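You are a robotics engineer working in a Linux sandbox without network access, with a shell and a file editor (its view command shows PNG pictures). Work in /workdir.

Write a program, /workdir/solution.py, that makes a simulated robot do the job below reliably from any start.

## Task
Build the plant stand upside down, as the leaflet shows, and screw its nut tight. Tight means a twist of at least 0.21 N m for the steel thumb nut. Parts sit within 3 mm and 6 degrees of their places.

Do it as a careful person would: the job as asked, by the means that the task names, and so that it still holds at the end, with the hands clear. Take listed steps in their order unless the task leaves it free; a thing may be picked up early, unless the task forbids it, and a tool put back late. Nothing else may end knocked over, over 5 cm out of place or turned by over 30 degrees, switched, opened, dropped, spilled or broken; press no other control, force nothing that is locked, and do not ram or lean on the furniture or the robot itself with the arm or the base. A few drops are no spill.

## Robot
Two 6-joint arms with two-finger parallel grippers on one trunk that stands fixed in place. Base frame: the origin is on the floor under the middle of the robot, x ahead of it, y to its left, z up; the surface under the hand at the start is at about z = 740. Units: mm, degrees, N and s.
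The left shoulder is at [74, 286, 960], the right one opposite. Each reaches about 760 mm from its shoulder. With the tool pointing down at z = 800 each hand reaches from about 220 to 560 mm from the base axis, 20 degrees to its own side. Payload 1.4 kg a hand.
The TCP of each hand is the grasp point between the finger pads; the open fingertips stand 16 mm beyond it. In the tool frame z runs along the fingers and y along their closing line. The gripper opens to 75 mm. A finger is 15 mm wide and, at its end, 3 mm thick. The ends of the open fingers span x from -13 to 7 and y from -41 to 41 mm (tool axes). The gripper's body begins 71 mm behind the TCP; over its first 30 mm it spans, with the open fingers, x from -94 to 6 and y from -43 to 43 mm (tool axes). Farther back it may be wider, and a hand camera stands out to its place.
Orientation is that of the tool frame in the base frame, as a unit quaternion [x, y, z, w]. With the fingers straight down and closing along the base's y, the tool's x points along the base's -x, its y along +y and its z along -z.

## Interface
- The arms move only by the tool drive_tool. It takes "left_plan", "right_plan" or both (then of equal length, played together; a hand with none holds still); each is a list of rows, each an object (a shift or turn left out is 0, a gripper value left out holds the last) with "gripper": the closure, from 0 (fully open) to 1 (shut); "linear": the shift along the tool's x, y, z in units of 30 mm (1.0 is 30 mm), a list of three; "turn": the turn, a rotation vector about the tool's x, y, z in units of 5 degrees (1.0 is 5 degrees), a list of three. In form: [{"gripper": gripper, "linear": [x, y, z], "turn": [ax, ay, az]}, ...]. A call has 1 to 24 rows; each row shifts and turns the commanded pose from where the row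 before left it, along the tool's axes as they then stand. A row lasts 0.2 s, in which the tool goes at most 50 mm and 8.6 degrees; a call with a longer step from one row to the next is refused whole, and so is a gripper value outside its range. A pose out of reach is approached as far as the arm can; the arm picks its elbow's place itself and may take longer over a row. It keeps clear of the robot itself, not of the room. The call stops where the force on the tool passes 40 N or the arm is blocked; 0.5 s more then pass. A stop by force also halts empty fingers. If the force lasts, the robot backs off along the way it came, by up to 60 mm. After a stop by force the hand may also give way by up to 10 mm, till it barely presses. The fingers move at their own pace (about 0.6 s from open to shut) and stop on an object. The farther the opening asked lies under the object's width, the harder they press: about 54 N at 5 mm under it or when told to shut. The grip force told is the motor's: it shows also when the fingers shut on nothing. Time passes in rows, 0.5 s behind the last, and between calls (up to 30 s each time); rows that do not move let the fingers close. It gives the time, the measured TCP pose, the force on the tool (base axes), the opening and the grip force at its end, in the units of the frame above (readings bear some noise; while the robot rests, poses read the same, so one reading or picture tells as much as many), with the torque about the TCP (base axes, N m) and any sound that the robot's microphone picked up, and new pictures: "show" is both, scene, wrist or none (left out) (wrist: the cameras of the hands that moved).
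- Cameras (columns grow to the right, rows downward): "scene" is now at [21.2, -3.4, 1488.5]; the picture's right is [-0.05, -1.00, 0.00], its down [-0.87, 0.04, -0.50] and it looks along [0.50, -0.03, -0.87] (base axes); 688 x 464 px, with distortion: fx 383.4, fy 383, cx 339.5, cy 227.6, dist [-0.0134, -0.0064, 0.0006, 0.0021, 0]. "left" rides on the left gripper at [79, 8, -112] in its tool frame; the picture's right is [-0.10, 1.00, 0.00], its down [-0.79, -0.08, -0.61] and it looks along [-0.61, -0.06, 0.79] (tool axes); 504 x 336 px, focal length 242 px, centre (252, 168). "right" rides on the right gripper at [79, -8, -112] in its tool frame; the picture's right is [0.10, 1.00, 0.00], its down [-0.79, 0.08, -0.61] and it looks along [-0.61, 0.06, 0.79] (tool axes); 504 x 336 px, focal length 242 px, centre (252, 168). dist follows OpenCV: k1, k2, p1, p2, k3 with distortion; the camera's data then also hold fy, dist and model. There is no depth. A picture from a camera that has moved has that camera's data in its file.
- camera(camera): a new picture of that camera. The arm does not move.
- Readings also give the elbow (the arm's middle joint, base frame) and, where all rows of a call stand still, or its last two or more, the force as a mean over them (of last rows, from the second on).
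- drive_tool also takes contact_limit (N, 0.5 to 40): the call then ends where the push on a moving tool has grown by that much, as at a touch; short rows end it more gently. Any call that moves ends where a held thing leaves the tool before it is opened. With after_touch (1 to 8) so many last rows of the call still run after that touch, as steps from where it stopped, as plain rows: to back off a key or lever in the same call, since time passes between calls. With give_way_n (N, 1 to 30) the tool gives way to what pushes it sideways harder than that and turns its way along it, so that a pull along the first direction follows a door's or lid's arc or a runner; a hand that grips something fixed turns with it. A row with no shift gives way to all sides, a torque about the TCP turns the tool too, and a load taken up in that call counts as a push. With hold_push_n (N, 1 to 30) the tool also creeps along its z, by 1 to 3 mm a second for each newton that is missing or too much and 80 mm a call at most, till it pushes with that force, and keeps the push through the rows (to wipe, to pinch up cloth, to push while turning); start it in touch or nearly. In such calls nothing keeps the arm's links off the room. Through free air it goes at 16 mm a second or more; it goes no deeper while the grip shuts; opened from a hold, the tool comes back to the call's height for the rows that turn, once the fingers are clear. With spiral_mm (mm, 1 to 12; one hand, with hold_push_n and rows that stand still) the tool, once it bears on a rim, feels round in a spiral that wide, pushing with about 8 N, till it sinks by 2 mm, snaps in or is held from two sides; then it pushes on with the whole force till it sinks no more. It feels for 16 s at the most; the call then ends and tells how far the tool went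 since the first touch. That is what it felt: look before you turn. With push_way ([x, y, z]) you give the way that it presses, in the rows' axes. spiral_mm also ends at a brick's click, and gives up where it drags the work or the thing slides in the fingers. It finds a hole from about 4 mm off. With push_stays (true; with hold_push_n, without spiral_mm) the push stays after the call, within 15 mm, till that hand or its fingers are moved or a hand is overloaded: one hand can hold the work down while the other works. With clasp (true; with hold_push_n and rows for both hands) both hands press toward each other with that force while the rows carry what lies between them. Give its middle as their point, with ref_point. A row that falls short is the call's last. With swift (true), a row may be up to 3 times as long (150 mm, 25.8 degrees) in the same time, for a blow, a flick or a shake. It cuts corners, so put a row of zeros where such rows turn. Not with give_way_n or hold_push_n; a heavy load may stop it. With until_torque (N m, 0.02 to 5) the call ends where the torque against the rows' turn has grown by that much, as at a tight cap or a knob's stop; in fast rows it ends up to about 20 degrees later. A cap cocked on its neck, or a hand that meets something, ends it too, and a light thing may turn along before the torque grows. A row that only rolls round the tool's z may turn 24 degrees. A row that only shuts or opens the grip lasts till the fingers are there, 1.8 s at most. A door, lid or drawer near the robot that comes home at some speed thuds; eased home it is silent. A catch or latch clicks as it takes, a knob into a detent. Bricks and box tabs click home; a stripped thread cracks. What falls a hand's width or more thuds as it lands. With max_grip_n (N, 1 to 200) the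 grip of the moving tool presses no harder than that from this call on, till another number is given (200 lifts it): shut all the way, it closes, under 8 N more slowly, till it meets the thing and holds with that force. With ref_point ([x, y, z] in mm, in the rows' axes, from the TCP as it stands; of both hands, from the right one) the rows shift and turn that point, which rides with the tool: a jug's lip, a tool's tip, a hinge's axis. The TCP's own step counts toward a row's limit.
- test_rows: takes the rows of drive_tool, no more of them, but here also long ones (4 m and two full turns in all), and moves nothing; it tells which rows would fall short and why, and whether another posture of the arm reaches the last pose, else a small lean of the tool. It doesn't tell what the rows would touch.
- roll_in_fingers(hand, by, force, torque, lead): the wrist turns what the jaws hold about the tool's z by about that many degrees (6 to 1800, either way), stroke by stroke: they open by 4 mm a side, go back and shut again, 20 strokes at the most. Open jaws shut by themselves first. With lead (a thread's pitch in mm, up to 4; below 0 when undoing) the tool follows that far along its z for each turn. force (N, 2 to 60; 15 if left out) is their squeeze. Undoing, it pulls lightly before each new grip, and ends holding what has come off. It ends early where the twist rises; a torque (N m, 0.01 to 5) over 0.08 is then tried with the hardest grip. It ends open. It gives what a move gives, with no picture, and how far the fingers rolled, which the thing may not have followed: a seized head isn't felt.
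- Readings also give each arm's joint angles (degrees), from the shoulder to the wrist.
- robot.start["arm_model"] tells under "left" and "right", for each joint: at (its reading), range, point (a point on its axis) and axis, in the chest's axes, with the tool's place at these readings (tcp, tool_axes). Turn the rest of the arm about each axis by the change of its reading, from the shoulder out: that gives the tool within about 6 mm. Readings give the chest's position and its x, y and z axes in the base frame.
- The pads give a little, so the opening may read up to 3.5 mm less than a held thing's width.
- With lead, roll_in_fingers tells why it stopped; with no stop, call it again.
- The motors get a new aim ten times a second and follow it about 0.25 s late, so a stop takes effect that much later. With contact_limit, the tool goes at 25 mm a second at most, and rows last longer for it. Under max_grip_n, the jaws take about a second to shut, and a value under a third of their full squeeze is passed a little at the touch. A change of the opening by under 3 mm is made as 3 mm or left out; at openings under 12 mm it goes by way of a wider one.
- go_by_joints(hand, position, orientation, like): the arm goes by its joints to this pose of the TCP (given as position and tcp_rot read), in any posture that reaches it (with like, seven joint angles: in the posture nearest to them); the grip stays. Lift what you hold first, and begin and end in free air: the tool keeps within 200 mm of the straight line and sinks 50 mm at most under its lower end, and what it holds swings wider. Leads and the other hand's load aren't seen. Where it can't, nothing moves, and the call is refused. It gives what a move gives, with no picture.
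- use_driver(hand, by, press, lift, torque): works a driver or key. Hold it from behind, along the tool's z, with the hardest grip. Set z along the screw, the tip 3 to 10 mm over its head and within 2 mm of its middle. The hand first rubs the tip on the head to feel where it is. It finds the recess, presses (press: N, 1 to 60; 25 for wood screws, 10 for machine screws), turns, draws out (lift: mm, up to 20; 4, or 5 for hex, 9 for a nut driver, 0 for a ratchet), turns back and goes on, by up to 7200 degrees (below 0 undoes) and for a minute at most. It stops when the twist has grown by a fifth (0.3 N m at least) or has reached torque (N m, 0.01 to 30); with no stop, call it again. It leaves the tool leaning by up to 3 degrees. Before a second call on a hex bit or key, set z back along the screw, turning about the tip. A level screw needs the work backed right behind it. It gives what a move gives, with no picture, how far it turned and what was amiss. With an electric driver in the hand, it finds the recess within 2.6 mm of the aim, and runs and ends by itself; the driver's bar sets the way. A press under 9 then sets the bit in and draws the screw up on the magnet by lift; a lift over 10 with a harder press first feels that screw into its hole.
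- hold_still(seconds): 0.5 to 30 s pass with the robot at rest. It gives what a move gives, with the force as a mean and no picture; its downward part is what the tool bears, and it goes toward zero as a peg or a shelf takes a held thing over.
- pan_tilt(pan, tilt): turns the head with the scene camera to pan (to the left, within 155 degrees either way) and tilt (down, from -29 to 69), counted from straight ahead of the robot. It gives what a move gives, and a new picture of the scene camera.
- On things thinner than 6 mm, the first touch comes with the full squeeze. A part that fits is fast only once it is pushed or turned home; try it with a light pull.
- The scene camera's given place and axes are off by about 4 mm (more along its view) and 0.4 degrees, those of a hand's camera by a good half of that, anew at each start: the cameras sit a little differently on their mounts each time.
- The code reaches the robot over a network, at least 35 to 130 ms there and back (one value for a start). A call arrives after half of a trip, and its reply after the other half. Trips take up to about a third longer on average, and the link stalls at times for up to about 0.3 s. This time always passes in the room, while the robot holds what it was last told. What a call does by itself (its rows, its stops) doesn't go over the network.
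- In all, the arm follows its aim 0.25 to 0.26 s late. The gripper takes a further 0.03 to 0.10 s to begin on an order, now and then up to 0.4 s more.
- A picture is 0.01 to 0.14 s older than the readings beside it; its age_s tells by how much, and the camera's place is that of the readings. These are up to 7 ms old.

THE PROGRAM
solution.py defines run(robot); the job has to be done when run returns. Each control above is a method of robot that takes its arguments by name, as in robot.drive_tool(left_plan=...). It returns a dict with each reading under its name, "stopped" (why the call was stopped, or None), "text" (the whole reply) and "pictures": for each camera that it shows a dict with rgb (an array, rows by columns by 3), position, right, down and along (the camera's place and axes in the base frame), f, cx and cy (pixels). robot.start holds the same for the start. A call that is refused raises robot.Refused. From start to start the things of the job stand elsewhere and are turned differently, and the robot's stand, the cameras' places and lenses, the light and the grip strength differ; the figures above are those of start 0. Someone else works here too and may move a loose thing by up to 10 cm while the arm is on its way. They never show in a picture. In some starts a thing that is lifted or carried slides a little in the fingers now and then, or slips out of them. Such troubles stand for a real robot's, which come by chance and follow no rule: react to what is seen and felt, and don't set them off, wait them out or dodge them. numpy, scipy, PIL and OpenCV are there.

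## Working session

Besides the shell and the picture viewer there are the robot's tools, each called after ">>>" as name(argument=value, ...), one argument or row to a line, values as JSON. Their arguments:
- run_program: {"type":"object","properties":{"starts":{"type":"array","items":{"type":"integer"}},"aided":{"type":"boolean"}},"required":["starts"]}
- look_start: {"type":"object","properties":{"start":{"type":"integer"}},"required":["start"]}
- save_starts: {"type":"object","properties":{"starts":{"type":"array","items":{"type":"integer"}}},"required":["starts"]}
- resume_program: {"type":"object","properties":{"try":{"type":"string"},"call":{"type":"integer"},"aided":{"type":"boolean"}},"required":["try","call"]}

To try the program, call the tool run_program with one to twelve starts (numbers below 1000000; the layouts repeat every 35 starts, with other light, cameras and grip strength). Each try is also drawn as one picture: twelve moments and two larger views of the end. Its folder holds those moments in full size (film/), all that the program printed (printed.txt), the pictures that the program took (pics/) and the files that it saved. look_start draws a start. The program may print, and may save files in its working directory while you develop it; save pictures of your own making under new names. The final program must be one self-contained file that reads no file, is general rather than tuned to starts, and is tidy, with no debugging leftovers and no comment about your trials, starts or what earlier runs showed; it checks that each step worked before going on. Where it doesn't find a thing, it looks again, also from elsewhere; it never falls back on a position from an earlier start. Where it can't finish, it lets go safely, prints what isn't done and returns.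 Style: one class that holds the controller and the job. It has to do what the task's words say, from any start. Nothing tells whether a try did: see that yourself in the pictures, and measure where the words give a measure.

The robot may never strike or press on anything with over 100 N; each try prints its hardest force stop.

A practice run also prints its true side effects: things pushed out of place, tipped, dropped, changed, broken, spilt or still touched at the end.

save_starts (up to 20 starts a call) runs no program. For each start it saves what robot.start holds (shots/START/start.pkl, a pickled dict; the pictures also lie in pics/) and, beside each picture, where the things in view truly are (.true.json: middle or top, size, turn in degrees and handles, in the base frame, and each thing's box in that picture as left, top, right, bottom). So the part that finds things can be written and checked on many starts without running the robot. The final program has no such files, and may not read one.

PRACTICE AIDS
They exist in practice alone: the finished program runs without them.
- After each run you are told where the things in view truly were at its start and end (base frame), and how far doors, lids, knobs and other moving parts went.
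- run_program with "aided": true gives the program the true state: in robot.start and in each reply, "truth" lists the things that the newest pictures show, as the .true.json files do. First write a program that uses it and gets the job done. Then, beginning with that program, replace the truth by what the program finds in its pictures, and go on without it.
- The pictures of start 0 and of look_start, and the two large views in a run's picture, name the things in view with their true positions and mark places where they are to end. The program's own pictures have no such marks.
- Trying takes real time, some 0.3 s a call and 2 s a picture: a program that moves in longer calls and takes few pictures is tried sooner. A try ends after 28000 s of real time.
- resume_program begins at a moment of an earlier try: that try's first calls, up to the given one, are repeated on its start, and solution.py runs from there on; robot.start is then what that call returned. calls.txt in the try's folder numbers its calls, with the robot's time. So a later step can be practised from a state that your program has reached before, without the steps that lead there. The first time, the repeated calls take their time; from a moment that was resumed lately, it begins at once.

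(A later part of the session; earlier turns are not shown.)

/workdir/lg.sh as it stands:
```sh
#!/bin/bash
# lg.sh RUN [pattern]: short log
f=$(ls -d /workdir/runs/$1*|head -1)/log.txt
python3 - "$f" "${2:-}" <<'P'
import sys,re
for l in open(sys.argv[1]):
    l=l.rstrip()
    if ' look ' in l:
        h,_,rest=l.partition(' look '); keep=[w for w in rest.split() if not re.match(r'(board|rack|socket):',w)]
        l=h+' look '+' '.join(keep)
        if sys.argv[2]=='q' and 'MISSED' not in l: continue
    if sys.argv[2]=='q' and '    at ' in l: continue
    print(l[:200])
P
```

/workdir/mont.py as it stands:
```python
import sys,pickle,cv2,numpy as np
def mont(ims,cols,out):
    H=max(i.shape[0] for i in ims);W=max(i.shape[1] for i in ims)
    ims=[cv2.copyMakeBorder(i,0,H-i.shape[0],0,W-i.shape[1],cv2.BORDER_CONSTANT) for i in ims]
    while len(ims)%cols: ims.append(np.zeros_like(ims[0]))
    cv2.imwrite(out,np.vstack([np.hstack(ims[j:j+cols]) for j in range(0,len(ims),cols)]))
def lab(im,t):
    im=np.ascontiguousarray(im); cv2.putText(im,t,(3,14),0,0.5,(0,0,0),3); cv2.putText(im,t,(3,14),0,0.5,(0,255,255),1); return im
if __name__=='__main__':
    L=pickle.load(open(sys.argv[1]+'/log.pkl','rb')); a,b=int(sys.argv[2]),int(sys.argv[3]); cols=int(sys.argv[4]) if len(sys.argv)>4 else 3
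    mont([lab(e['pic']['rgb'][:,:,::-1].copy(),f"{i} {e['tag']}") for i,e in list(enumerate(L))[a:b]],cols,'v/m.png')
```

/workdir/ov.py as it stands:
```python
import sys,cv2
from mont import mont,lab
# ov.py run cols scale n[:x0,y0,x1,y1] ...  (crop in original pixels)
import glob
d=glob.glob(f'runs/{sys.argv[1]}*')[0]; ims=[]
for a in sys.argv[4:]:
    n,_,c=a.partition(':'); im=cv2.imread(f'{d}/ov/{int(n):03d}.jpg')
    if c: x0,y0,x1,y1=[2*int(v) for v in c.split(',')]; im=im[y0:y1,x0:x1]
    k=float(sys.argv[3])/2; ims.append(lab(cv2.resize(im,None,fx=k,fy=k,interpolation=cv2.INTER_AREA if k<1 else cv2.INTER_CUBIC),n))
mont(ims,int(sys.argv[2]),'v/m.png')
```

>>> run_program(
  starts=[86,87,88,89,91,93,94,95,96,97,137,144],
)

```text
start 86: the program ran to its end; ended at 900 s after 629 calls; force stops 0; side effects: none; picture: runs/034_start86/film.png
truly, at the start (base frame, mm): round stand top middle [346.0, 9.0, 839.0], turned -66.0 degrees; maple cleat middle [280.0, 302.0, 761.0], turned -92.0 degrees; turned pillar middle [448.0, 350.0, 815.0], turned 87.0 degrees; curved walnut leg middle [453.0, -170.0, 810.0], turned -1.0 degrees; curved walnut leg middle [452.0, -226.0, 810.0], turned -1.0 degrees; curved walnut leg middle [452.0, -282.0, 810.0], turned -1.0 degrees; curved walnut leg middle [451.0, -338.0, 810.0], turned -1.0 degrees; brass leg plate middle [543.0, -77.0, 758.0], turned 18.0 degrees; steel thumb nut middle [360.0, 379.0, 760.0], turned 30.0 degrees; pillar holder middle [515.0, 290.0, 763.0], turned -91.0 degrees; leg holder middle [427.0, -253.0, 768.0], turned -91.0 degrees; plant stand board middle [431.0, 1.0, 746.0], turned -91.0 degrees
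truly, at the end (base frame, mm): round stand top middle [351.0, 11.0, 839.0], turned 90.0 degrees; maple cleat middle [351.0, 11.0, 777.0], turned -90.0 degrees; turned pillar middle [351.0, 11.0, 833.0], turned 178.0 degrees; curved walnut leg middle [349.0, -54.0, 904.0], turned -92.0 degrees; curved walnut leg middle [287.0, 13.0, 904.0], turned 178.0 degrees; curved walnut leg middle [416.0, 9.0, 904.0], turned -2.0 degrees; curved walnut leg middle [353.0, 76.0, 904.0], turned 88.0 degrees; brass leg plate middle [351.0, 11.0, 903.0], turned -29.0 degrees; steel thumb nut middle [351.0, 11.0, 917.0], turned 141.0 degrees; leg holder middle [427.0, -253.0, 768.0], turned -91.0 degrees; pillar holder middle [515.0, 290.0, 763.0], turned -91.0 degrees
The stand is built, and its nut took a twist of 0.34 N m.
fitted ['cleat', 'pillar', 'leg1', 'leg2', 'leg3', 'leg4', 'plate', 'nut'] real 1410s cpu 94s

start 87: the program ran to its end; ended at 935 s after 727 calls; force stops 0; side effects: none; picture: runs/034_start87/film.png
truly, at the start (base frame, mm): round stand top middle [525.0, 40.0, 839.0], turned -87.0 degrees; maple cleat middle [361.0, 205.0, 761.0], turned 122.0 degrees; turned pillar middle [602.0, 395.0, 815.0], turned 132.0 degrees; curved walnut leg middle [517.0, -130.0, 810.0], turned 3.0 degrees; curved walnut leg middle [519.0, -186.0, 810.0], turned 3.0 degrees; curved walnut leg middle [522.0, -242.0, 810.0], turned 3.0 degrees; curved walnut leg middle [524.0, -298.0, 810.0], turned 3.0 degrees; brass leg plate middle [582.0, 204.0, 758.0], turned -92.0 degrees; steel thumb nut middle [369.0, 402.0, 760.0], turned -29.0 degrees; plant stand board middle [485.0, 38.0, 746.0], turned -87.0 degrees; leg holder middle [495.0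, -215.0, 768.0], turned -87.0 degrees; pillar holder middle [552.0, 332.0, 763.0], turned -87.0 degrees
truly, at the end (base frame, mm): round stand top middle [363.0, 7.0, 839.0], turned 47.0 degrees; maple cleat middle [363.0, 7.0, 777.0], turned -133.0 degrees; turned pillar middle [363.0, 7.0, 833.0], turned -135.0 degrees; curved walnut leg middle [317.0, -39.0, 904.0], turned -135.0 degrees; curved walnut leg middle [318.0, 53.0, 904.0], turned 135.0 degrees; curved walnut leg middle [409.0, 52.0, 904.0], turned 45.0 degrees; curved walnut leg middle [409.0, -40.0, 904.0], turned -45.0 degrees; brass leg plate middle [363.0, 7.0, 903.0], turned -175.0 degrees; steel thumb nut middle [363.0, 7.0, 917.0], turned 82.0 degrees; leg holder middle [496.0, -215.0, 768.0], turned -87.0 degrees; pillar holder middle [552.0, 332.0, 763.0], turned -87.0 degrees
The stand is built, and its nut took a twist of 0.43 N m.
fitted ['cleat', 'pillar', 'leg1', 'leg2', 'leg3', 'leg4', 'plate', 'nut'] real 1386s cpu 76s

start 88: the program ran to its end; ended at 978 s after 705 calls; force stops 0; side effects: none; picture: runs/034_start88/film.png
truly, at the start (base frame, mm): round stand top middle [478.0, 45.0, 839.0], turned -89.0 degrees; maple cleat middle [301.0, 223.0, 761.0], turned -3.0 degrees; turned pillar middle [438.0, 403.0, 815.0], turned 157.0 degrees; curved walnut leg middle [467.0, -126.0, 810.0], turned 1.0 degrees; curved walnut leg middle [468.0, -182.0, 810.0], turned 1.0 degrees; curved walnut leg middle [470.0, -238.0, 810.0], turned 1.0 degrees; curved walnut leg middle [471.0, -294.0, 810.0], turned 1.0 degrees; brass leg plate middle [583.0, 179.0, 758.0], turned -89.0 degrees; steel thumb nut middle [310.0, 355.0, 760.0], turned 82.0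 degrees; pillar holder middle [511.0, 336.0, 763.0], turned -89.0 degrees; plant stand board middle [438.0, 44.0, 746.0], turned -89.0 degrees; leg holder middle [444.0, -210.0, 768.0], turned -89.0 degrees
truly, at the end (base frame, mm): round stand top middle [339.0, 38.0, 839.0], turned 65.0 degrees; maple cleat middle [339.0, 38.0, 777.0], turned -115.0 degrees; turned pillar middle [339.0, 38.0, 833.0], turned -117.0 degrees; curved walnut leg middle [310.0, -20.0, 904.0], turned -116.0 degrees; curved walnut leg middle [281.0, 67.0, 904.0], turned 153.0 degrees; curved walnut leg middle [397.0, 9.0, 904.0], turned -27.0 degrees; curved walnut leg middle [368.0, 96.0, 904.0], turned 63.0 degrees; brass leg plate middle [339.0, 38.0, 903.0], turned 153.0 degrees; steel thumb nut middle [339.0, 38.0, 917.0], turned -114.0 degrees; pillar holder middle [511.0, 336.0, 763.0], turned -89.0 degrees; leg holder middle [444.0, -211.0, 768.0], turned -89.0 degrees
The stand is built, and its nut took a twist of 0.37 N m.
fitted ['cleat', 'pillar', 'leg1', 'leg2', 'leg3', 'leg4', 'plate', 'nut'] real 1536s cpu 85s

start 89: the program ran to its end; ended at 906 s after 646 calls; force stops 0; side effects: none; picture: runs/034_start89/film.png
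truly, at the start (base frame, mm): round stand top middle [526.0, 23.0, 839.0], turned -89.0 degrees; maple cleat middle [326.0, 75.0, 761.0], turned -95.0 degrees; turned pillar middle [432.0, 355.0, 775.0], turned -74.0 degrees; curved walnut leg middle [513.0, -147.0, 810.0], turned 1.0 degrees; curved walnut leg middle [514.0, -203.0, 810.0], turned 1.0 degrees; curved walnut leg middle [515.0, -259.0, 810.0], turned 1.0 degrees; curved walnut leg middle [516.0, -315.0, 810.0], turned 1.0 degrees; brass leg plate middle [547.0, 179.0, 758.0], turned -23.0 degrees; steel thumb nut middle [439.0, 313.0, 760.0], turned 153.0 degrees; plant stand board middle [486.0, 22.0, 746.0], turned -89.0 degrees; leg holder middle [489.0, -232.0, 768.0], turned -89.0 degrees; pillar holder middle [561.0, 313.0, 763.0], turned -89.0 degrees
truly, at the end (base frame, mm): round stand top middle [377.0, -21.0, 839.0], turned 105.0 degrees; maple cleat middle [377.0, -21.0, 777.0], turned 105.0 degrees; turned pillar middle [377.0, -21.0, 833.0], turned -168.0 degrees; curved walnut leg middle [391.0, -84.0, 904.0], turned -78.0 degrees; curved walnut leg middle [314.0, -34.0, 904.0], turned -168.0 degrees; curved walnut leg middle [440.0, -7.0, 904.0], turned 12.0 degrees; curved walnut leg middle [363.0, 43.0, 904.0], turned 102.0 degrees; brass leg plate middle [377.0, -21.0, 903.0], turned -70.0 degrees; steel thumb nut middle [377.0, -21.0, 917.0], turned -16.0 degrees; leg holder middle [490.0, -232.0, 768.0], turned -89.0 degrees; pillar holder middle [561.0, 313.0, 763.0], turned -89.0 degrees
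The stand is built, and its nut took a twist of 0.40 N m.
fitted ['cleat', 'pillar', 'leg1', 'leg2', 'leg3', 'leg4', 'plate', 'nut'] real 1398s cpu 79s

start 91: the program ran to its end; ended at 854 s after 644 calls; force stops 0; side effects: none; picture: runs/034_start91/film.png
truly, at the start (base frame, mm): round stand top middle [305.0, -43.0, 839.0], turned -131.0 degrees; maple cleat middle [301.0, 178.0, 761.0], turned -117.0 degrees; turned pillar middle [481.0, 336.0, 815.0], turned 29.0 degrees; curved walnut leg middle [427.0, -217.0, 810.0], turned 0.0 degrees; curved walnut leg middle [427.0, -273.0, 810.0], turned 0.0 degrees; curved walnut leg middle [427.0, -329.0, 810.0], turned 0.0 degrees; curved walnut leg middle [427.0, -385.0, 810.0], turned 0.0 degrees; brass leg plate middle [511.0, 128.0, 758.0], turned 134.0 degrees; steel thumb nut middle [389.0, 211.0, 760.0], turned 154.0 degrees; pillar holder middle [483.0, 243.0, 763.0], turned -90.0 degrees; plant stand board middle [403.0, -47.0, 746.0], turned -90.0 degrees; leg holder middle [402.0, -301.0, 768.0], turned -90.0 degrees
truly, at the end (base frame, mm): round stand top middle [314.0, -33.0, 839.0], turned -51.0 degrees; maple cleat middle [313.0, -33.0, 777.0], turned 129.0 degrees; turned pillar middle [313.0, -33.0, 833.0], turned 37.0 degrees; curved walnut leg middle [365.0, 5.0, 904.0], turned 37.0 degrees; curved walnut leg middle [275.0, 19.0, 904.0], turned 127.0 degrees; curved walnut leg middle [261.0, -71.0, 904.0], turned -143.0 degrees; curved walnut leg middle [352.0, -85.0, 904.0], turned -53.0 degrees; brass leg plate middle [313.0, -33.0, 903.0], turned 89.0 degrees; steel thumb nut middle [314.0, -33.0, 917.0], turned 71.0 degrees; leg holder middle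 [402.0, -301.0, 768.0], turned -90.0 degrees; pillar holder middle [483.0, 243.0, 763.0], turned -90.0 degrees
The stand is built, and its nut took a twist of 0.35 N m.
fitted ['cleat', 'pillar', 'leg1', 'leg2', 'leg3', 'leg4', 'plate', 'nut'] real 1352s cpu 70s

start 93: the program ran to its end; ended at 956 s after 682 calls; force stops 0; side effects: none; picture: runs/034_start93/film.png
truly, at the start (base frame, mm): round stand top middle [530.0, -76.0, 839.0], turned -91.0 degrees; maple cleat middle [371.0, 20.0, 761.0], turned -58.0 degrees; turned pillar middle [452.0, 351.0, 803.0], turned 30.0 degrees; curved walnut leg middle [510.0, -245.0, 810.0], turned -1.0 degrees; curved walnut leg middle [509.0, -301.0, 810.0], turned -1.0 degrees; curved walnut leg middle [508.0, -357.0, 810.0], turned -1.0 degrees; curved walnut leg middle [507.0, -413.0, 810.0], turned -1.0 degrees; brass leg plate middle [625.0, 75.0, 758.0], turned -116.0 degrees; steel thumb nut middle [375.0, 204.0, 760.0], turned -162.0 degrees; plant stand board middle [490.0, -75.0, 746.0], turned -91.0 degrees; leg holder middle [483.0, -329.0, 768.0], turned -91.0 degrees; pillar holder middle [576.0, 213.0, 763.0], turned -91.0 degrees
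truly, at the end (base frame, mm): round stand top middle [397.0, -54.0, 839.0], turned 42.0 degrees; maple cleat middle [397.0, -54.0, 777.0], turned 42.0 degrees; turned pillar middle [397.0, -54.0, 833.0], turned 40.0 degrees; curved walnut leg middle [356.0, -4.0, 904.0], turned 130.0 degrees; curved walnut leg middle [347.0, -95.0, 904.0], turned -140.0 degrees; curved walnut leg middle [447.0, -12.0, 904.0], turned 40.0 degrees; curved walnut leg middle [438.0, -103.0, 904.0], turned -50.0 degrees; brass leg plate middle [397.0, -54.0, 903.0], turned -144.0 degrees; steel thumb nut middle [397.0, -54.0, 917.0], turned 141.0 degrees; leg holder middle [483.0, -329.0, 768.0], turned -91.0 degrees
The stand is built, and its nut took a twist of 0.45 N m.
fitted ['cleat', 'pillar', 'leg1', 'leg2', 'leg3', 'leg4', 'plate', 'nut'] real 1433s cpu 88s

start 94: the program ran to its end; ended at 907 s after 614 calls; force stops 0; side effects: none; picture: runs/034_start94/film.png
truly, at the start (base frame, mm): round stand top middle [425.0, 30.0, 839.0], turned -90.0 degrees; maple cleat middle [288.0, 194.0, 761.0], turned -166.0 degrees; turned pillar middle [320.0, 374.0, 815.0], turned 139.0 degrees; curved walnut leg middle [409.0, -140.0, 810.0], turned 0.0 degrees; curved walnut leg middle [409.0, -196.0, 810.0], turned 0.0 degrees; curved walnut leg middle [409.0, -252.0, 810.0], turned 0.0 degrees; curved walnut leg middle [409.0, -308.0, 810.0], turned 0.0 degrees; brass leg plate middle [512.0, 189.0, 758.0], turned -123.0 degrees; steel thumb nut middle [439.0, 409.0, 760.0], turned 3.0 degrees; leg holder middle [384.0, -224.0, 768.0], turned -90.0 degrees; pillar holder middle [465.0, 320.0, 763.0], turned -90.0 degrees; plant stand board middle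 [385.0, 30.0, 746.0], turned -90.0 degrees; plant stand leaflet middle [684.0, 42.0, 873.0], turned -88.0 degrees
truly, at the end (base frame, mm): round stand top middle [315.0, 31.0, 839.0], turned 105.0 degrees; maple cleat middle [315.0, 31.0, 777.0], turned 105.0 degrees; turned pillar middle [315.0, 32.0, 833.0], turned -77.0 degrees; curved walnut leg middle [330.0, -31.0, 904.0], turned -77.0 degrees; curved walnut leg middle [252.0, 17.0, 904.0], turned -167.0 degrees; curved walnut leg middle [378.0, 47.0, 904.0], turned 13.0 degrees; curved walnut leg middle [300.0, 94.0, 904.0], turned 103.0 degrees; brass leg plate middle [315.0, 32.0, 903.0], turned -169.0 degrees; steel thumb nut middle [315.0, 31.0, 917.0], turned 170.0 degrees; leg holder middle [384.0, -224.0, 768.0], turned -90.0 degrees; pillar holder middle [465.0, 320.0, 763.0], turned -90.0 degrees
The stand is built, and its nut took a twist of 0.41 N m.
fitted ['cleat', 'pillar', 'leg1', 'leg2', 'leg3', 'leg4', 'plate', 'nut'] real 1453s cpu 84s

start 95: the program ran to its end; ended at 858 s after 636 calls; force stops 0; side effects: none; picture: runs/034_start95/film.png
truly, at the start (base frame, mm): round stand top middle [527.0, 8.0, 839.0], turned -88.0 degrees; maple cleat middle [368.0, -27.0, 761.0], turned 91.0 degrees; turned pillar middle [476.0, 234.0, 815.0], turned -76.0 degrees; curved walnut leg middle [516.0, -163.0, 810.0], turned 2.0 degrees; curved walnut leg middle [518.0, -219.0, 810.0], turned 2.0 degrees; curved walnut leg middle [520.0, -275.0, 810.0], turned 2.0 degrees; curved walnut leg middle [522.0, -331.0, 810.0], turned 2.0 degrees; brass leg plate middle [613.0, 177.0, 758.0], turned 114.0 degrees; steel thumb nut middle [404.0, 362.0, 760.0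], turned 78.0 degrees; plant stand board middle [487.0, 6.0, 746.0], turned -88.0 degrees; leg holder middle [494.0, -248.0, 768.0], turned -88.0 degrees; pillar holder middle [557.0, 299.0, 763.0], turned -88.0 degrees
truly, at the end (base frame, mm): round stand top middle [384.0, -11.0, 839.0], turned 32.0 degrees; maple cleat middle [384.0, -12.0, 777.0], turned -149.0 degrees; turned pillar middle [384.0, -12.0, 833.0], turned 29.0 degrees; curved walnut leg middle [352.0, 45.0, 904.0], turned 119.0 degrees; curved walnut leg middle [327.0, -43.0, 904.0], turned -151.0 degrees; curved walnut leg middle [440.0, 20.0, 904.0], turned 29.0 degrees; curved walnut leg middle [415.0, -68.0, 904.0], turned -61.0 degrees; brass leg plate middle [384.0, -12.0, 903.0], turned 19.0 degrees; steel thumb nut middle [384.0, -11.0, 917.0], turned -160.0 degrees; leg holder middle [494.0, -248.0, 768.0], turned -88.0 degrees; pillar holder middle [557.0, 299.0, 763.0], turned -88.0 degrees
The stand is built, and its nut took a twist of 0.35 N m.
fitted ['cleat', 'pillar', 'leg1', 'leg2', 'leg3', 'leg4', 'plate', 'nut'] real 1313s cpu 71s

start 96: the program ran to its end; ended at 960 s after 690 calls; force stops 0; side effects: none; picture: runs/034_start96/film.png
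truly, at the start (base frame, mm): round stand top middle [352.0, 45.0, 839.0], turned 172.0 degrees; maple cleat middle [334.0, 254.0, 761.0], turned -37.0 degrees; turned pillar middle [479.0, 309.0, 815.0], turned -126.0 degrees; curved walnut leg middle [484.0, -126.0, 810.0], turned -1.0 degrees; curved walnut leg middle [484.0, -182.0, 810.0], turned -1.0 degrees; curved walnut leg middle [483.0, -238.0, 810.0], turned -1.0 degrees; curved walnut leg middle [482.0, -294.0, 810.0], turned -1.0 degrees; brass leg plate middle [588.0, 202.0, 758.0], turned 170.0 degrees; steel thumb nut middle [585.0, 414.0, 760.0], turned -31.0 degrees; plant stand board middle [462.0, 44.0, 746.0], turned -91.0 degrees; leg holder middle [458.0, -209.0, 768.0], turned -91.0 degrees
truly, at the end (base frame, mm): round stand top middle [364.0, 44.0, 839.0], turned -37.0 degrees; maple cleat middle [364.0, 43.0, 777.0], turned -37.0 degrees; turned pillar middle [364.0, 43.0, 833.0], turned -38.0 degrees; curved walnut leg middle [313.0, 83.0, 904.0], turned 142.0 degrees; curved walnut leg middle [324.0, -8.0, 904.0], turned -128.0 degrees; curved walnut leg middle [404.0, 94.0, 904.0], turned 52.0 degrees; curved walnut leg middle [415.0, 3.0, 904.0], turned -38.0 degrees; brass leg plate middle [364.0, 44.0, 903.0], turned 138.0 degrees; steel thumb nut middle [364.0, 44.0, 917.0], turned -135.0 degrees; leg holder middle [458.0, -209.0, 768.0], turned -91.0 degrees; pillar holder middle [545.0, 334.0, 763.0], turned -91.0 degrees
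The stand is built, and its nut took a twist of 0.36 N m.
fitted ['cleat', 'pillar', 'leg1', 'leg2', 'leg3', 'leg4', 'plate', 'nut'] real 1479s cpu 92s

start 97: the program ran to its end; ended at 435 s after 305 calls; force stops 0; side effects: none; picture: runs/034_start97/film.png
truly, at the start (base frame, mm): round stand top middle [303.0, -48.0, 839.0], turned -83.0 degrees; maple cleat middle [327.0, 193.0, 761.0], turned -89.0 degrees; turned pillar middle [278.0, 436.0, 763.0], turned -64.0 degrees; curved walnut leg middle [418.0, -196.0, 810.0], turned 1.0 degrees; curved walnut leg middle [418.0, -252.0, 810.0], turned 1.0 degrees; curved walnut leg middle [419.0, -308.0, 810.0], turned 1.0 degrees; curved walnut leg middle [420.0, -364.0, 810.0], turned 1.0 degrees; brass leg plate middle [512.0, -50.0, 758.0], turned -159.0 degrees; steel thumb nut middle [258.0, 291.0, 760.0], turned 129.0 degrees; plant stand board middle [391.0, -26.0, 746.0], turned -89.0 degrees; leg holder middle [394.0, -280.0, 768.0], turned -89.0 degrees; pillar holder middle [466.0, 265.0, 763.0], turned -89.0 degrees; plant stand leaflet middle [693.0, -49.0, 873.0], turned -89.0 degrees
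truly, at the end (base frame, mm): round stand top middle [303.0, -48.0, 839.0], turned -83.0 degrees; maple cleat middle [303.0, -48.0, 777.0], turned -83.0 degrees; turned pillar middle [304.0, -48.0, 834.0], turned -173.0 degrees; curved walnut leg middle [368.0, -41.0, 904.0], turned 7.0 degrees; curved walnut leg middle [296.0, 16.0, 904.0], turned 97.0 degrees; curved walnut leg middle [419.0, -308.0, 810.0], turned 1.0 degrees; curved walnut leg middle [420.0, -364.0, 810.0], turned 1.0 degrees; brass leg plate middle [512.0, -50.0, 758.0], turned -159.0 degrees; steel thumb nut middle [258.0, 291.0, 760.0], turned 129.0 degrees; leg holder middle [394.0, -280.0, 768.0], turned -89.0 degrees; pillar holder middle [466.0, 265.0, 763.0], turned -89.0 degrees
Stopped: the top is not found. Not fitted: leg3, leg4, plate, nut. The nut is not tight.
fitted ['cleat', 'pillar', 'leg1', 'leg2'] real 598s cpu 58s

start 137: the program ran to its end; ended at 418 s after 146 calls; force stops 0; side effects: none; picture: runs/034_start137/film.png
truly, at the start (base frame, mm): round stand top middle [272.0, -401.0, 839.0], turned -136.0 degrees; maple cleat middle [204.0, -226.0, 761.0], turned -41.0 degrees; turned pillar middle [434.0, -11.0, 815.0], turned 86.0 degrees; curved walnut leg middle [98.0, -545.0, 810.0], turned -46.0 degrees; curved walnut leg middle [57.0, -584.0, 810.0], turned -46.0 degrees; curved walnut leg middle [17.0, -623.0, 810.0], turned -46.0 degrees; brass leg plate middle [446.0, -320.0, 758.0], turned -25.0 degrees; steel thumb nut middle [507.0, -96.0, 760.0], turned -68.0 degrees; plant stand board middle [245.0, -372.0, 746.0], turned -136.0 degrees; plant stand leaflet middle [474.0, -568.0, 873.0], turned -134.0 degrees; leg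 holder middle [60.0, -546.0, 768.0], turned -136.0 degrees; pillar holder middle [510.0, -230.0, 763.0], turned -136.0 degrees
truly, at the end (base frame, mm): round stand top middle [272.0, -401.0, 839.0], turned -136.0 degrees; maple cleat middle [204.0, -226.0, 761.0], turned -41.0 degrees; turned pillar middle [434.0, -11.0, 815.0], turned 86.0 degrees; curved walnut leg middle [138.0, -507.0, 810.0], turned -46.0 degrees; curved walnut leg middle [98.0, -545.0, 810.0], turned -46.0 degrees; curved walnut leg middle [57.0, -584.0, 810.0], turned -46.0 degrees; curved walnut leg middle [17.0, -623.0, 810.0], turned -46.0 degrees; brass leg plate middle [446.0, -320.0, 758.0], turned -25.0 degrees; steel thumb nut middle [507.0, -96.0, 760.0], turned -68.0 degrees; leg holder middle [60.0, -546.0, 768.0], turned -136.0 degrees; plant stand board middle [245.0, -372.0, 746.0], turned -136.0 degrees; plant stand leaflet middle [474.0, -568.0, 873.0], turned -134.0 degrees
Stopped: the cleat is not found. Not fitted: cleat, pillar, leg1, leg2, leg3, leg4, plate, nut. The nut is not tight.
fitted [] real 522s cpu 215s

start 144: the program ran to its end; ended at 888 s after 639 calls; force stops 0; side effects: none; picture: runs/034_start144/film.png
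truly, at the start (base frame, mm): round stand top middle [425.0, 80.0, 839.0], turned -90.0 degrees; maple cleat middle [264.0, 267.0, 761.0], turned -180.0 degrees; turned pillar middle [347.0, 347.0, 775.0], turned 10.0 degrees; curved walnut leg middle [409.0, -90.0, 810.0], turned 0.0 degrees; curved walnut leg middle [409.0, -146.0, 810.0], turned 0.0 degrees; curved walnut leg middle [409.0, -202.0, 810.0], turned 0.0 degrees; curved walnut leg middle [409.0, -258.0, 810.0], turned 0.0 degrees; brass leg plate middle [533.0, 266.0, 758.0], turned -85.0 degrees; steel thumb nut middle [397.0, 496.0, 748.0], turned -96.0 degrees; plant stand board middle [385.0, 80.0, 746.0], turned -90.0 degrees; pillar holder middle [465.0, 370.0, 763.0], turned -90.0 degrees; leg holder middle [384.0, -174.0, 768.0], turned -90.0 degrees; plant stand leaflet middle [685.0, 55.0, 873.0], turned -89.0 degrees
truly, at the end (base frame, mm): round stand top middle [283.0, 46.0, 839.0], turned 67.0 degrees; maple cleat middle [283.0, 47.0, 777.0], turned 67.0 degrees; turned pillar middle [284.0, 47.0, 833.0], turned -114.0 degrees; curved walnut leg middle [258.0, -13.0, 904.0], turned -114.0 degrees; curved walnut leg middle [225.0, 73.0, 904.0], turned 156.0 degrees; curved walnut leg middle [343.0, 21.0, 904.0], turned -24.0 degrees; curved walnut leg middle [310.0, 106.0, 904.0], turned 66.0 degrees; brass leg plate middle [283.0, 47.0, 903.0], turned -151.0 degrees; steel thumb nut middle [283.0, 46.0, 917.0], turned 137.0 degrees; pillar holder middle [465.0, 370.0, 763.0], turned -90.0 degrees; leg holder middle [384.0, -174.0, 768.0], turned -90.0 degrees
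The stand is built, and its nut took a twist of 0.38 N m.
fitted ['cleat', 'pillar', 'leg1', 'leg2', 'leg3', 'leg4', 'plate', 'nut'] real 1353s cpu 86s
```

```bash
cd /workdir; ./lg.sh 034_start137 | cut -c1-170 | tail -n +2 | head -50; echo ======; ./lg.sh 034_start97 | grep -v "   at " | sed -n '/leg2_done/,$p' | cut -c1-190 | head -50
```

```text
[4 11s] look scene leg1:0.16/18/4 leg4:0.22/28/1 MISSED socket
[4 11s] find top True [ 279.7 -408.1  749.6] yaw 44 tilt 0 top:0.78/229/0
[4 11s] find cleat True [ 208.2 -231.   751.9] yaw -41 tilt 0 cleat:0.78/79/0
[4 11s] find pillar True [437.4 -14.4 751.7] yaw -4 tilt 0 pillar:0.86/140/0
[4 11s] find plate True [ 451.8 -325.2  751.8] yaw -46 tilt 0 plate:0.88/61/0
[4 11s] find nut True [511.4 -99.5 751.8] yaw -47 tilt 0 nut:0.86/26/0
[6 18s] look left doubt 1.8 top:0.69/32/2 pillar:0.74/43/8 plate:0.87/80/2 nut:0.86/36/1 MISSED socket
[8 23s] look left doubt 1.2 top:0.76/259/9 cleat:0.89/105/1 leg1:0.11/74/0 WIDE-leg1:0.35/76/21 leg2:0.13/50/1 WIDE-leg2:0.33/48/8 leg3:0.26/32/6 leg4:0.32/22/2 plate:0.9
[10 29s] look left doubt 1.1 top:0.75/34/2 pillar:0.85/117/6 plate:0.86/83/0 MISSED leg2,socket,rack,leg3,leg1
[13 37s] look right doubt 24.3 MISSED leg2,socket,rack,leg3,leg1
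[16 45s] look right doubt 1.2 top:0.20/241/21 WIDE-top:0.26/245/2 cleat:0.12/122/3 WIDE-cleat:0.12/122/0 pillar:0.25/116/0 WIDE-pillar:0.26/123/5 leg1:0.27/135/2 WIDE-leg
[18 48s] look scene top:0.76/229/1 cleat:0.87/71/0 pillar:0.86/139/0 leg1:0.10/13/3 leg4:0.21/36/1 plate:0.87/61/0 nut:0.88/26/0 MISSED leg1,leg4
[20 51s] look right doubt 1.9 leg1:0.33/99/2 WIDE-leg1:0.38/96/7 leg2:0.38/107/3 WIDE-leg2:0.51/93/9 leg3:0.19/74/1 WIDE-leg3:0.30/78/8 plate:0.89/85/9 MISSED rack,leg2,s
[20 51s] find top True [ 276.4 -406.1  750. ] yaw 44 tilt 1 top:0.71/399/0
[22 57s] look right doubt 4.5 MISSED rack,leg2,socket,leg3,leg1,leg4
[22 57s] find top True [ 287.6 -381.4  746.7] yaw 44 tilt 5 top:0.76/379/0
[22 57s] locate top True
[22 57s] MARK begun
[24 60s] look right doubt 2.3 top:0.39/155/3 WIDE-top:0.65/158/10 leg1:0.19/89/1 WIDE-leg1:0.23/72/5 leg2:0.25/87/2 WIDE-leg2:0.25/88/1 leg3:0.33/14/0 MISSED board,rack,l
[24 60s] find cleat True [ 211.1 -208.2  746.4] yaw -41 tilt 4 cleat:0.96/230/0
[27 65s] look right doubt 2.6 top:0.62/142/35 WIDE-top:0.63/143/13 plate:0.42/34/3 MISSED plate,board,rack,leg2,socket,leg3,leg1,leg4
[27 65s] find cleat False cleat:0.80/293/58 WIDE-cleat:0.81/293/41
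[30 74s] look scene top:0.33/225/4 WIDE-top:0.48/225/14 cleat:0.62/79/11 pillar:0.86/139/0 leg1:0.13/24/5 leg4:0.24/29/2 plate:0.87/61/0 nut:0.87/26/0 MISSED leg2,leg3,le
[30 74s] find top True [ 275.2 -407.3  752. ] yaw 43 tilt 0 top:0.76/227/0
[32 79s] look right doubt 2.9 top:0.10/159/1 WIDE-top:0.14/140/3 plate:0.31/58/3 WIDE-plate:0.31/60/4 MISSED plate,leg2,leg3,leg1,top,leg4
[32 79s] find cleat True [ 202.3 -207.4  750.9] yaw -42 tilt 1 cleat:0.83/282/16
[35 84s] look right doubt 2.0 top:0.19/149/1 WIDE-top:0.25/164/5 leg4:0.38/22/1 MISSED plate,board,rack,leg2,leg3,leg1,top,leg4
[35 84s] find cleat False
[37 91s] look scene top:0.76/229/0 cleat:0.29/67/2 WIDE-cleat:0.32/67/1 pillar:0.86/139/0 leg1:0.12/17/3 leg4:0.22/30/1 plate:0.88/61/0 nut:0.88/25/0 MISSED cleat,leg2,le
[37 91s] find cleat True [ 205.7 -230.9  751.9] yaw -41 tilt 0 cleat:0.87/71/0
[40 96s] look right doubt 2.5 top:0.11/236/0 WIDE-top:0.25/219/13 MISSED leg2,leg3,leg1,top,leg4
[40 96s] find cleat True [ 207.6 -209.2  751.3] yaw -42 tilt 1 cleat:0.80/276/6
[43 101s] look right doubt 1.7 top:0.14/141/0 WIDE-top:0.24/143/2 plate:0.31/72/0 WIDE-plate:0.34/74/3 MISSED plate,board,leg2,leg3,leg1,top,leg4
[43 101s] find cleat True [ 211.4 -207.7  747.7] yaw -42 tilt 2 cleat:0.96/267/0
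[43 101s] locate cleat True
[45 106s] look scene top:0.77/229/0 cleat:0.21/76/0 WIDE-cleat:0.26/75/1 pillar:0.86/139/0 leg1:0.14/13/3 leg4:0.19/32/0 plate:0.88/61/0 nut:0.87/26/0 MISSED cleat,leg2,l
[45 106s] find cleat True [ 205.7 -230.8  751.9] yaw -41 tilt 0 cleat:0.87/71/0
[47 109s] look right doubt 0.8 leg1:0.29/93/1 WIDE-leg1:0.34/95/2 leg2:0.53/103/17 WIDE-leg2:0.54/104/3 leg3:0.13/89/1 WIDE-leg3:0.33/84/10 plate:0.89/84/5 MISSED rack,le
[47 109s] find top True [ 278.1 -405.4  749. ] yaw 44 tilt 1 top:0.72/417/0
[49 113s] look right doubt 1.5 leg1:0.41/79/13 WIDE-leg1:0.41/80/7 leg2:0.44/36/7 MISSED board,rack,leg3,leg1,leg4
[49 113s] find top True [ 298.5 -372.8  762.2] yaw 47 tilt 4 top:0.70/354/1
[49 113s] locate top True
[49 113s] take cleat right lean 0 [24.  0. 19.]
[53 120s] look right doubt 1.5 top:0.31/124/1 WIDE-top:0.32/148/2 cleat:0.19/215/2 WIDE-cleat:0.25/208/2 leg1:0.11/13/0 nut:0.07/13/0 MISSED board,cleat,rack,leg3,leg1,to
[53 120s]  took False gap 69.9
[56 125s] look scene top:0.22/226/0 WIDE-top:0.25/227/4 cleat:0.86/72/0 pillar:0.87/139/0 leg1:0.16/13/4 leg4:0.19/32/1 plate:0.89/62/0 nut:0.88/25/0 MISSED leg3,leg1,top
[56 125s] find top True [ 275.8 -407.2  751.8] yaw 43 tilt 0 top:0.76/227/0
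[58 128s] look right doubt 0.7 leg1:0.36/100/12 WIDE-leg1:0.37/96/5 leg2:0.50/103/4 WIDE-leg2:0.54/110/2 leg3:0.13/94/0 WIDE-leg3:0.34/83/9 plate:0.90/84/3 MISSED rack,le
[58 128s] find top True [ 278.1 -405.2  749.2] yaw 44 tilt 1 top:0.72/418/0
[60 132s] look right doubt 1.8 leg1:0.31/102/2 WIDE-leg1:0.32/105/3 leg2:0.31/85/1 WIDE-leg2:0.33/88/5 leg3:0.34/77/1 WIDE-leg3:0.32/79/1 leg4:0.26/62/0 WIDE-leg4:0.30/57
======
[250 320s] MARK leg2_done
[257 339s] look right doubt 0.5 leg3:0.77/86/0 leg4:0.90/18/0 nut:0.61/22/1 MISSED board
[257 339s] find top False top:0.34/289/0 WIDE-top:0.34/289/0 cleat:0.89/165/0 pillar:0.89/242/0 leg1:0.76/26/1 leg2:0.87/106/3
[260 347s] look scene top:0.67/158/3 cleat:0.80/80/0 pillar:0.80/105/0 leg1:0.81/62/2 leg2:0.85/66/1 leg3:0.64/59/0 leg4:0.63/57/0 plate:0.91/31/0 nut:0.89/24/0
[263 352s] look right doubt 0.5 leg3:0.76/86/0 leg4:0.80/81/0 MISSED board
[263 352s] find top False top:0.35/294/1 WIDE-top:0.35/293/1 cleat:0.87/165/0 pillar:0.90/282/0 leg1:0.78/24/0 leg2:0.88/70/2
[265 357s] look scene top:0.66/158/1 cleat:0.78/80/0 pillar:0.81/107/0 leg1:0.81/62/2 leg2:0.85/66/1 leg3:0.64/59/0 leg4:0.63/57/0 plate:0.91/30/0 nut:0.89/24/0
[268 362s] look right doubt 0.5 leg3:0.77/86/0 leg4:0.80/81/0 MISSED board
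[268 362s] find top False top:0.35/294/1 WIDE-top:0.34/290/1 cleat:0.86/164/0 pillar:0.89/277/0 leg1:0.84/24/0 leg2:0.89/66/2
[270 368s] look scene top:0.67/158/1 cleat:0.79/80/0 pillar:0.81/107/0 leg1:0.81/62/1 leg2:0.85/66/0 leg3:0.64/59/0 leg4:0.63/57/0 plate:0.91/31/0 nut:0.89/23/0
[273 373s] look right doubt 0.5 leg3:0.76/86/0 leg4:0.78/81/0 MISSED board
[273 373s] find top False
[276 382s] look left doubt 0.7 MISSED top
[276 382s] find top False
[278 385s] look left doubt 0.4 top:0.62/146/2 cleat:0.93/97/1 pillar:0.86/155/3 leg1:0.74/115/1 leg2:0.69/97/2 plate:0.87/57/0 nut:0.91/47/0
[278 385s] find top True [306. -50. 753.] yaw -83 tilt 0 top:0.62/145/1 cleat:0.93/96/2 pillar:0.87/155/2 leg1:0.74/116/0 leg2:0.69/96/2
[282 394s] look right doubt 0.5 leg3:0.77/86/0 leg4:0.82/81/0 MISSED board
[282 394s] find top False
[284 398s] look right doubt 0.4 top:0.67/61/6 pillar:0.92/98/3 leg1:0.94/127/1 leg2:0.80/32/2 leg3:0.72/113/0 leg4:0.78/102/0 plate:0.92/70/1
[284 398s] find top False
[287 403s] look right doubt 0.5 leg3:0.75/86/0 leg4:0.90/14/0 nut:0.71/22/0 MISSED board
[287 403s] find top False
[290 408s] look right doubt 0.5 leg3:0.73/161/0 leg4:0.74/147/0 MISSED top
[290 408s] find top False
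[293 412s] look left doubt 0.6 nut:0.88/22/0 MISSED top
[293 412s] find top False
[295 414s] look left doubt 0.7 MISSED top
[295 414s] find top False
[297 417s] look left doubt 0.4 top:0.60/75/1 cleat:0.98/21/0 pillar:0.87/92/2 leg1:0.69/132/0 leg2:0.83/76/2 leg3:0.65/62/0 leg4:0.77/49/0 plate:0.86/74/0
[297 417s] find top False
[301 426s] look right doubt 0.5 leg3:0.77/86/0 leg4:0.85/23/0 nut:0.64/19/0 MISSED board
[301 426s] find top False
[305 435s] look scene top:0.67/158/0 cleat:0.79/80/0 pillar:0.82/106/0 leg1:0.82/62/0 leg2:0.85/66/0 leg3:0.64/59/0 leg4:0.63/57/0 plate:0.91/30/0 nut:0.89/24/0
[305 435s] locate top False
[305 435s] STOPPED the top is not found
[305 435s] END ['cleat', 'pillar', 'leg1', 'leg2']
```

```bash
cd /workdir; export OMP_NUM_THREADS=1 OPENBLAS_NUM_THREADS=1; head -3 runs/034_start137/log.txt | cut -c1-300; grep "^\[\(6\|8\|13\|16\) " runs/034_start137/log.txt | cut -c1-420;  python ov.py 034_start137 2 1.3 8 13 16 20; cp v/m.png v/a.png; python ov.py 034_start97 2 1.3 257 284
```

```text
[1 2s] find top True [ 283.5 -399.2  751.9] yaw 44 tilt 0 board:0.69/84/1 top:0.77/228/0
[4 11s] look scene  board:0.58/131/2 rack:0.49/95/6 socket:0.42/148/1 leg1:0.16/18/4 leg4:0.22/28/1 MISSED socket
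[4 11s] find top True [ 279.7 -408.1  749.6] yaw 44 tilt 0 top:0.78/229/0
[6 18s] look left doubt 1.8 board:0.74/99/1 socket:0.39/207/2 top:0.69/32/2 pillar:0.74/43/8 plate:0.87/80/2 nut:0.86/36/1 MISSED socket
[8 23s] look left doubt 1.2 board:0.86/55/0 rack:0.20/116/1 socket:0.41/56/1 top:0.76/259/9 cleat:0.89/105/1 leg1:0.11/74/0 WIDE-leg1:0.35/76/21 leg2:0.13/50/1 WIDE-leg2:0.33/48/8 leg3:0.26/32/6 leg4:0.32/22/2 plate:0.90/83/2 MISSED leg2,socket,rack,leg3,leg1
[13 37s] look right doubt 24.3  MISSED leg2,socket,rack,leg3,leg1
[16 45s] look right doubt 1.2 board:0.55/60/1 rack:0.52/307/7 socket:0.51/68/4 top:0.20/241/21 WIDE-top:0.26/245/2 cleat:0.12/122/3 WIDE-cleat:0.12/122/0 pillar:0.25/116/0 WIDE-pillar:0.26/123/5 leg1:0.27/135/2 WIDE-leg1:0.33/130/6 leg2:0.84/141/2 leg3:0.82/154/5 leg4:0.80/107/3 nut:0.22/20/0 MISSED cleat,pillar,leg1,top
```

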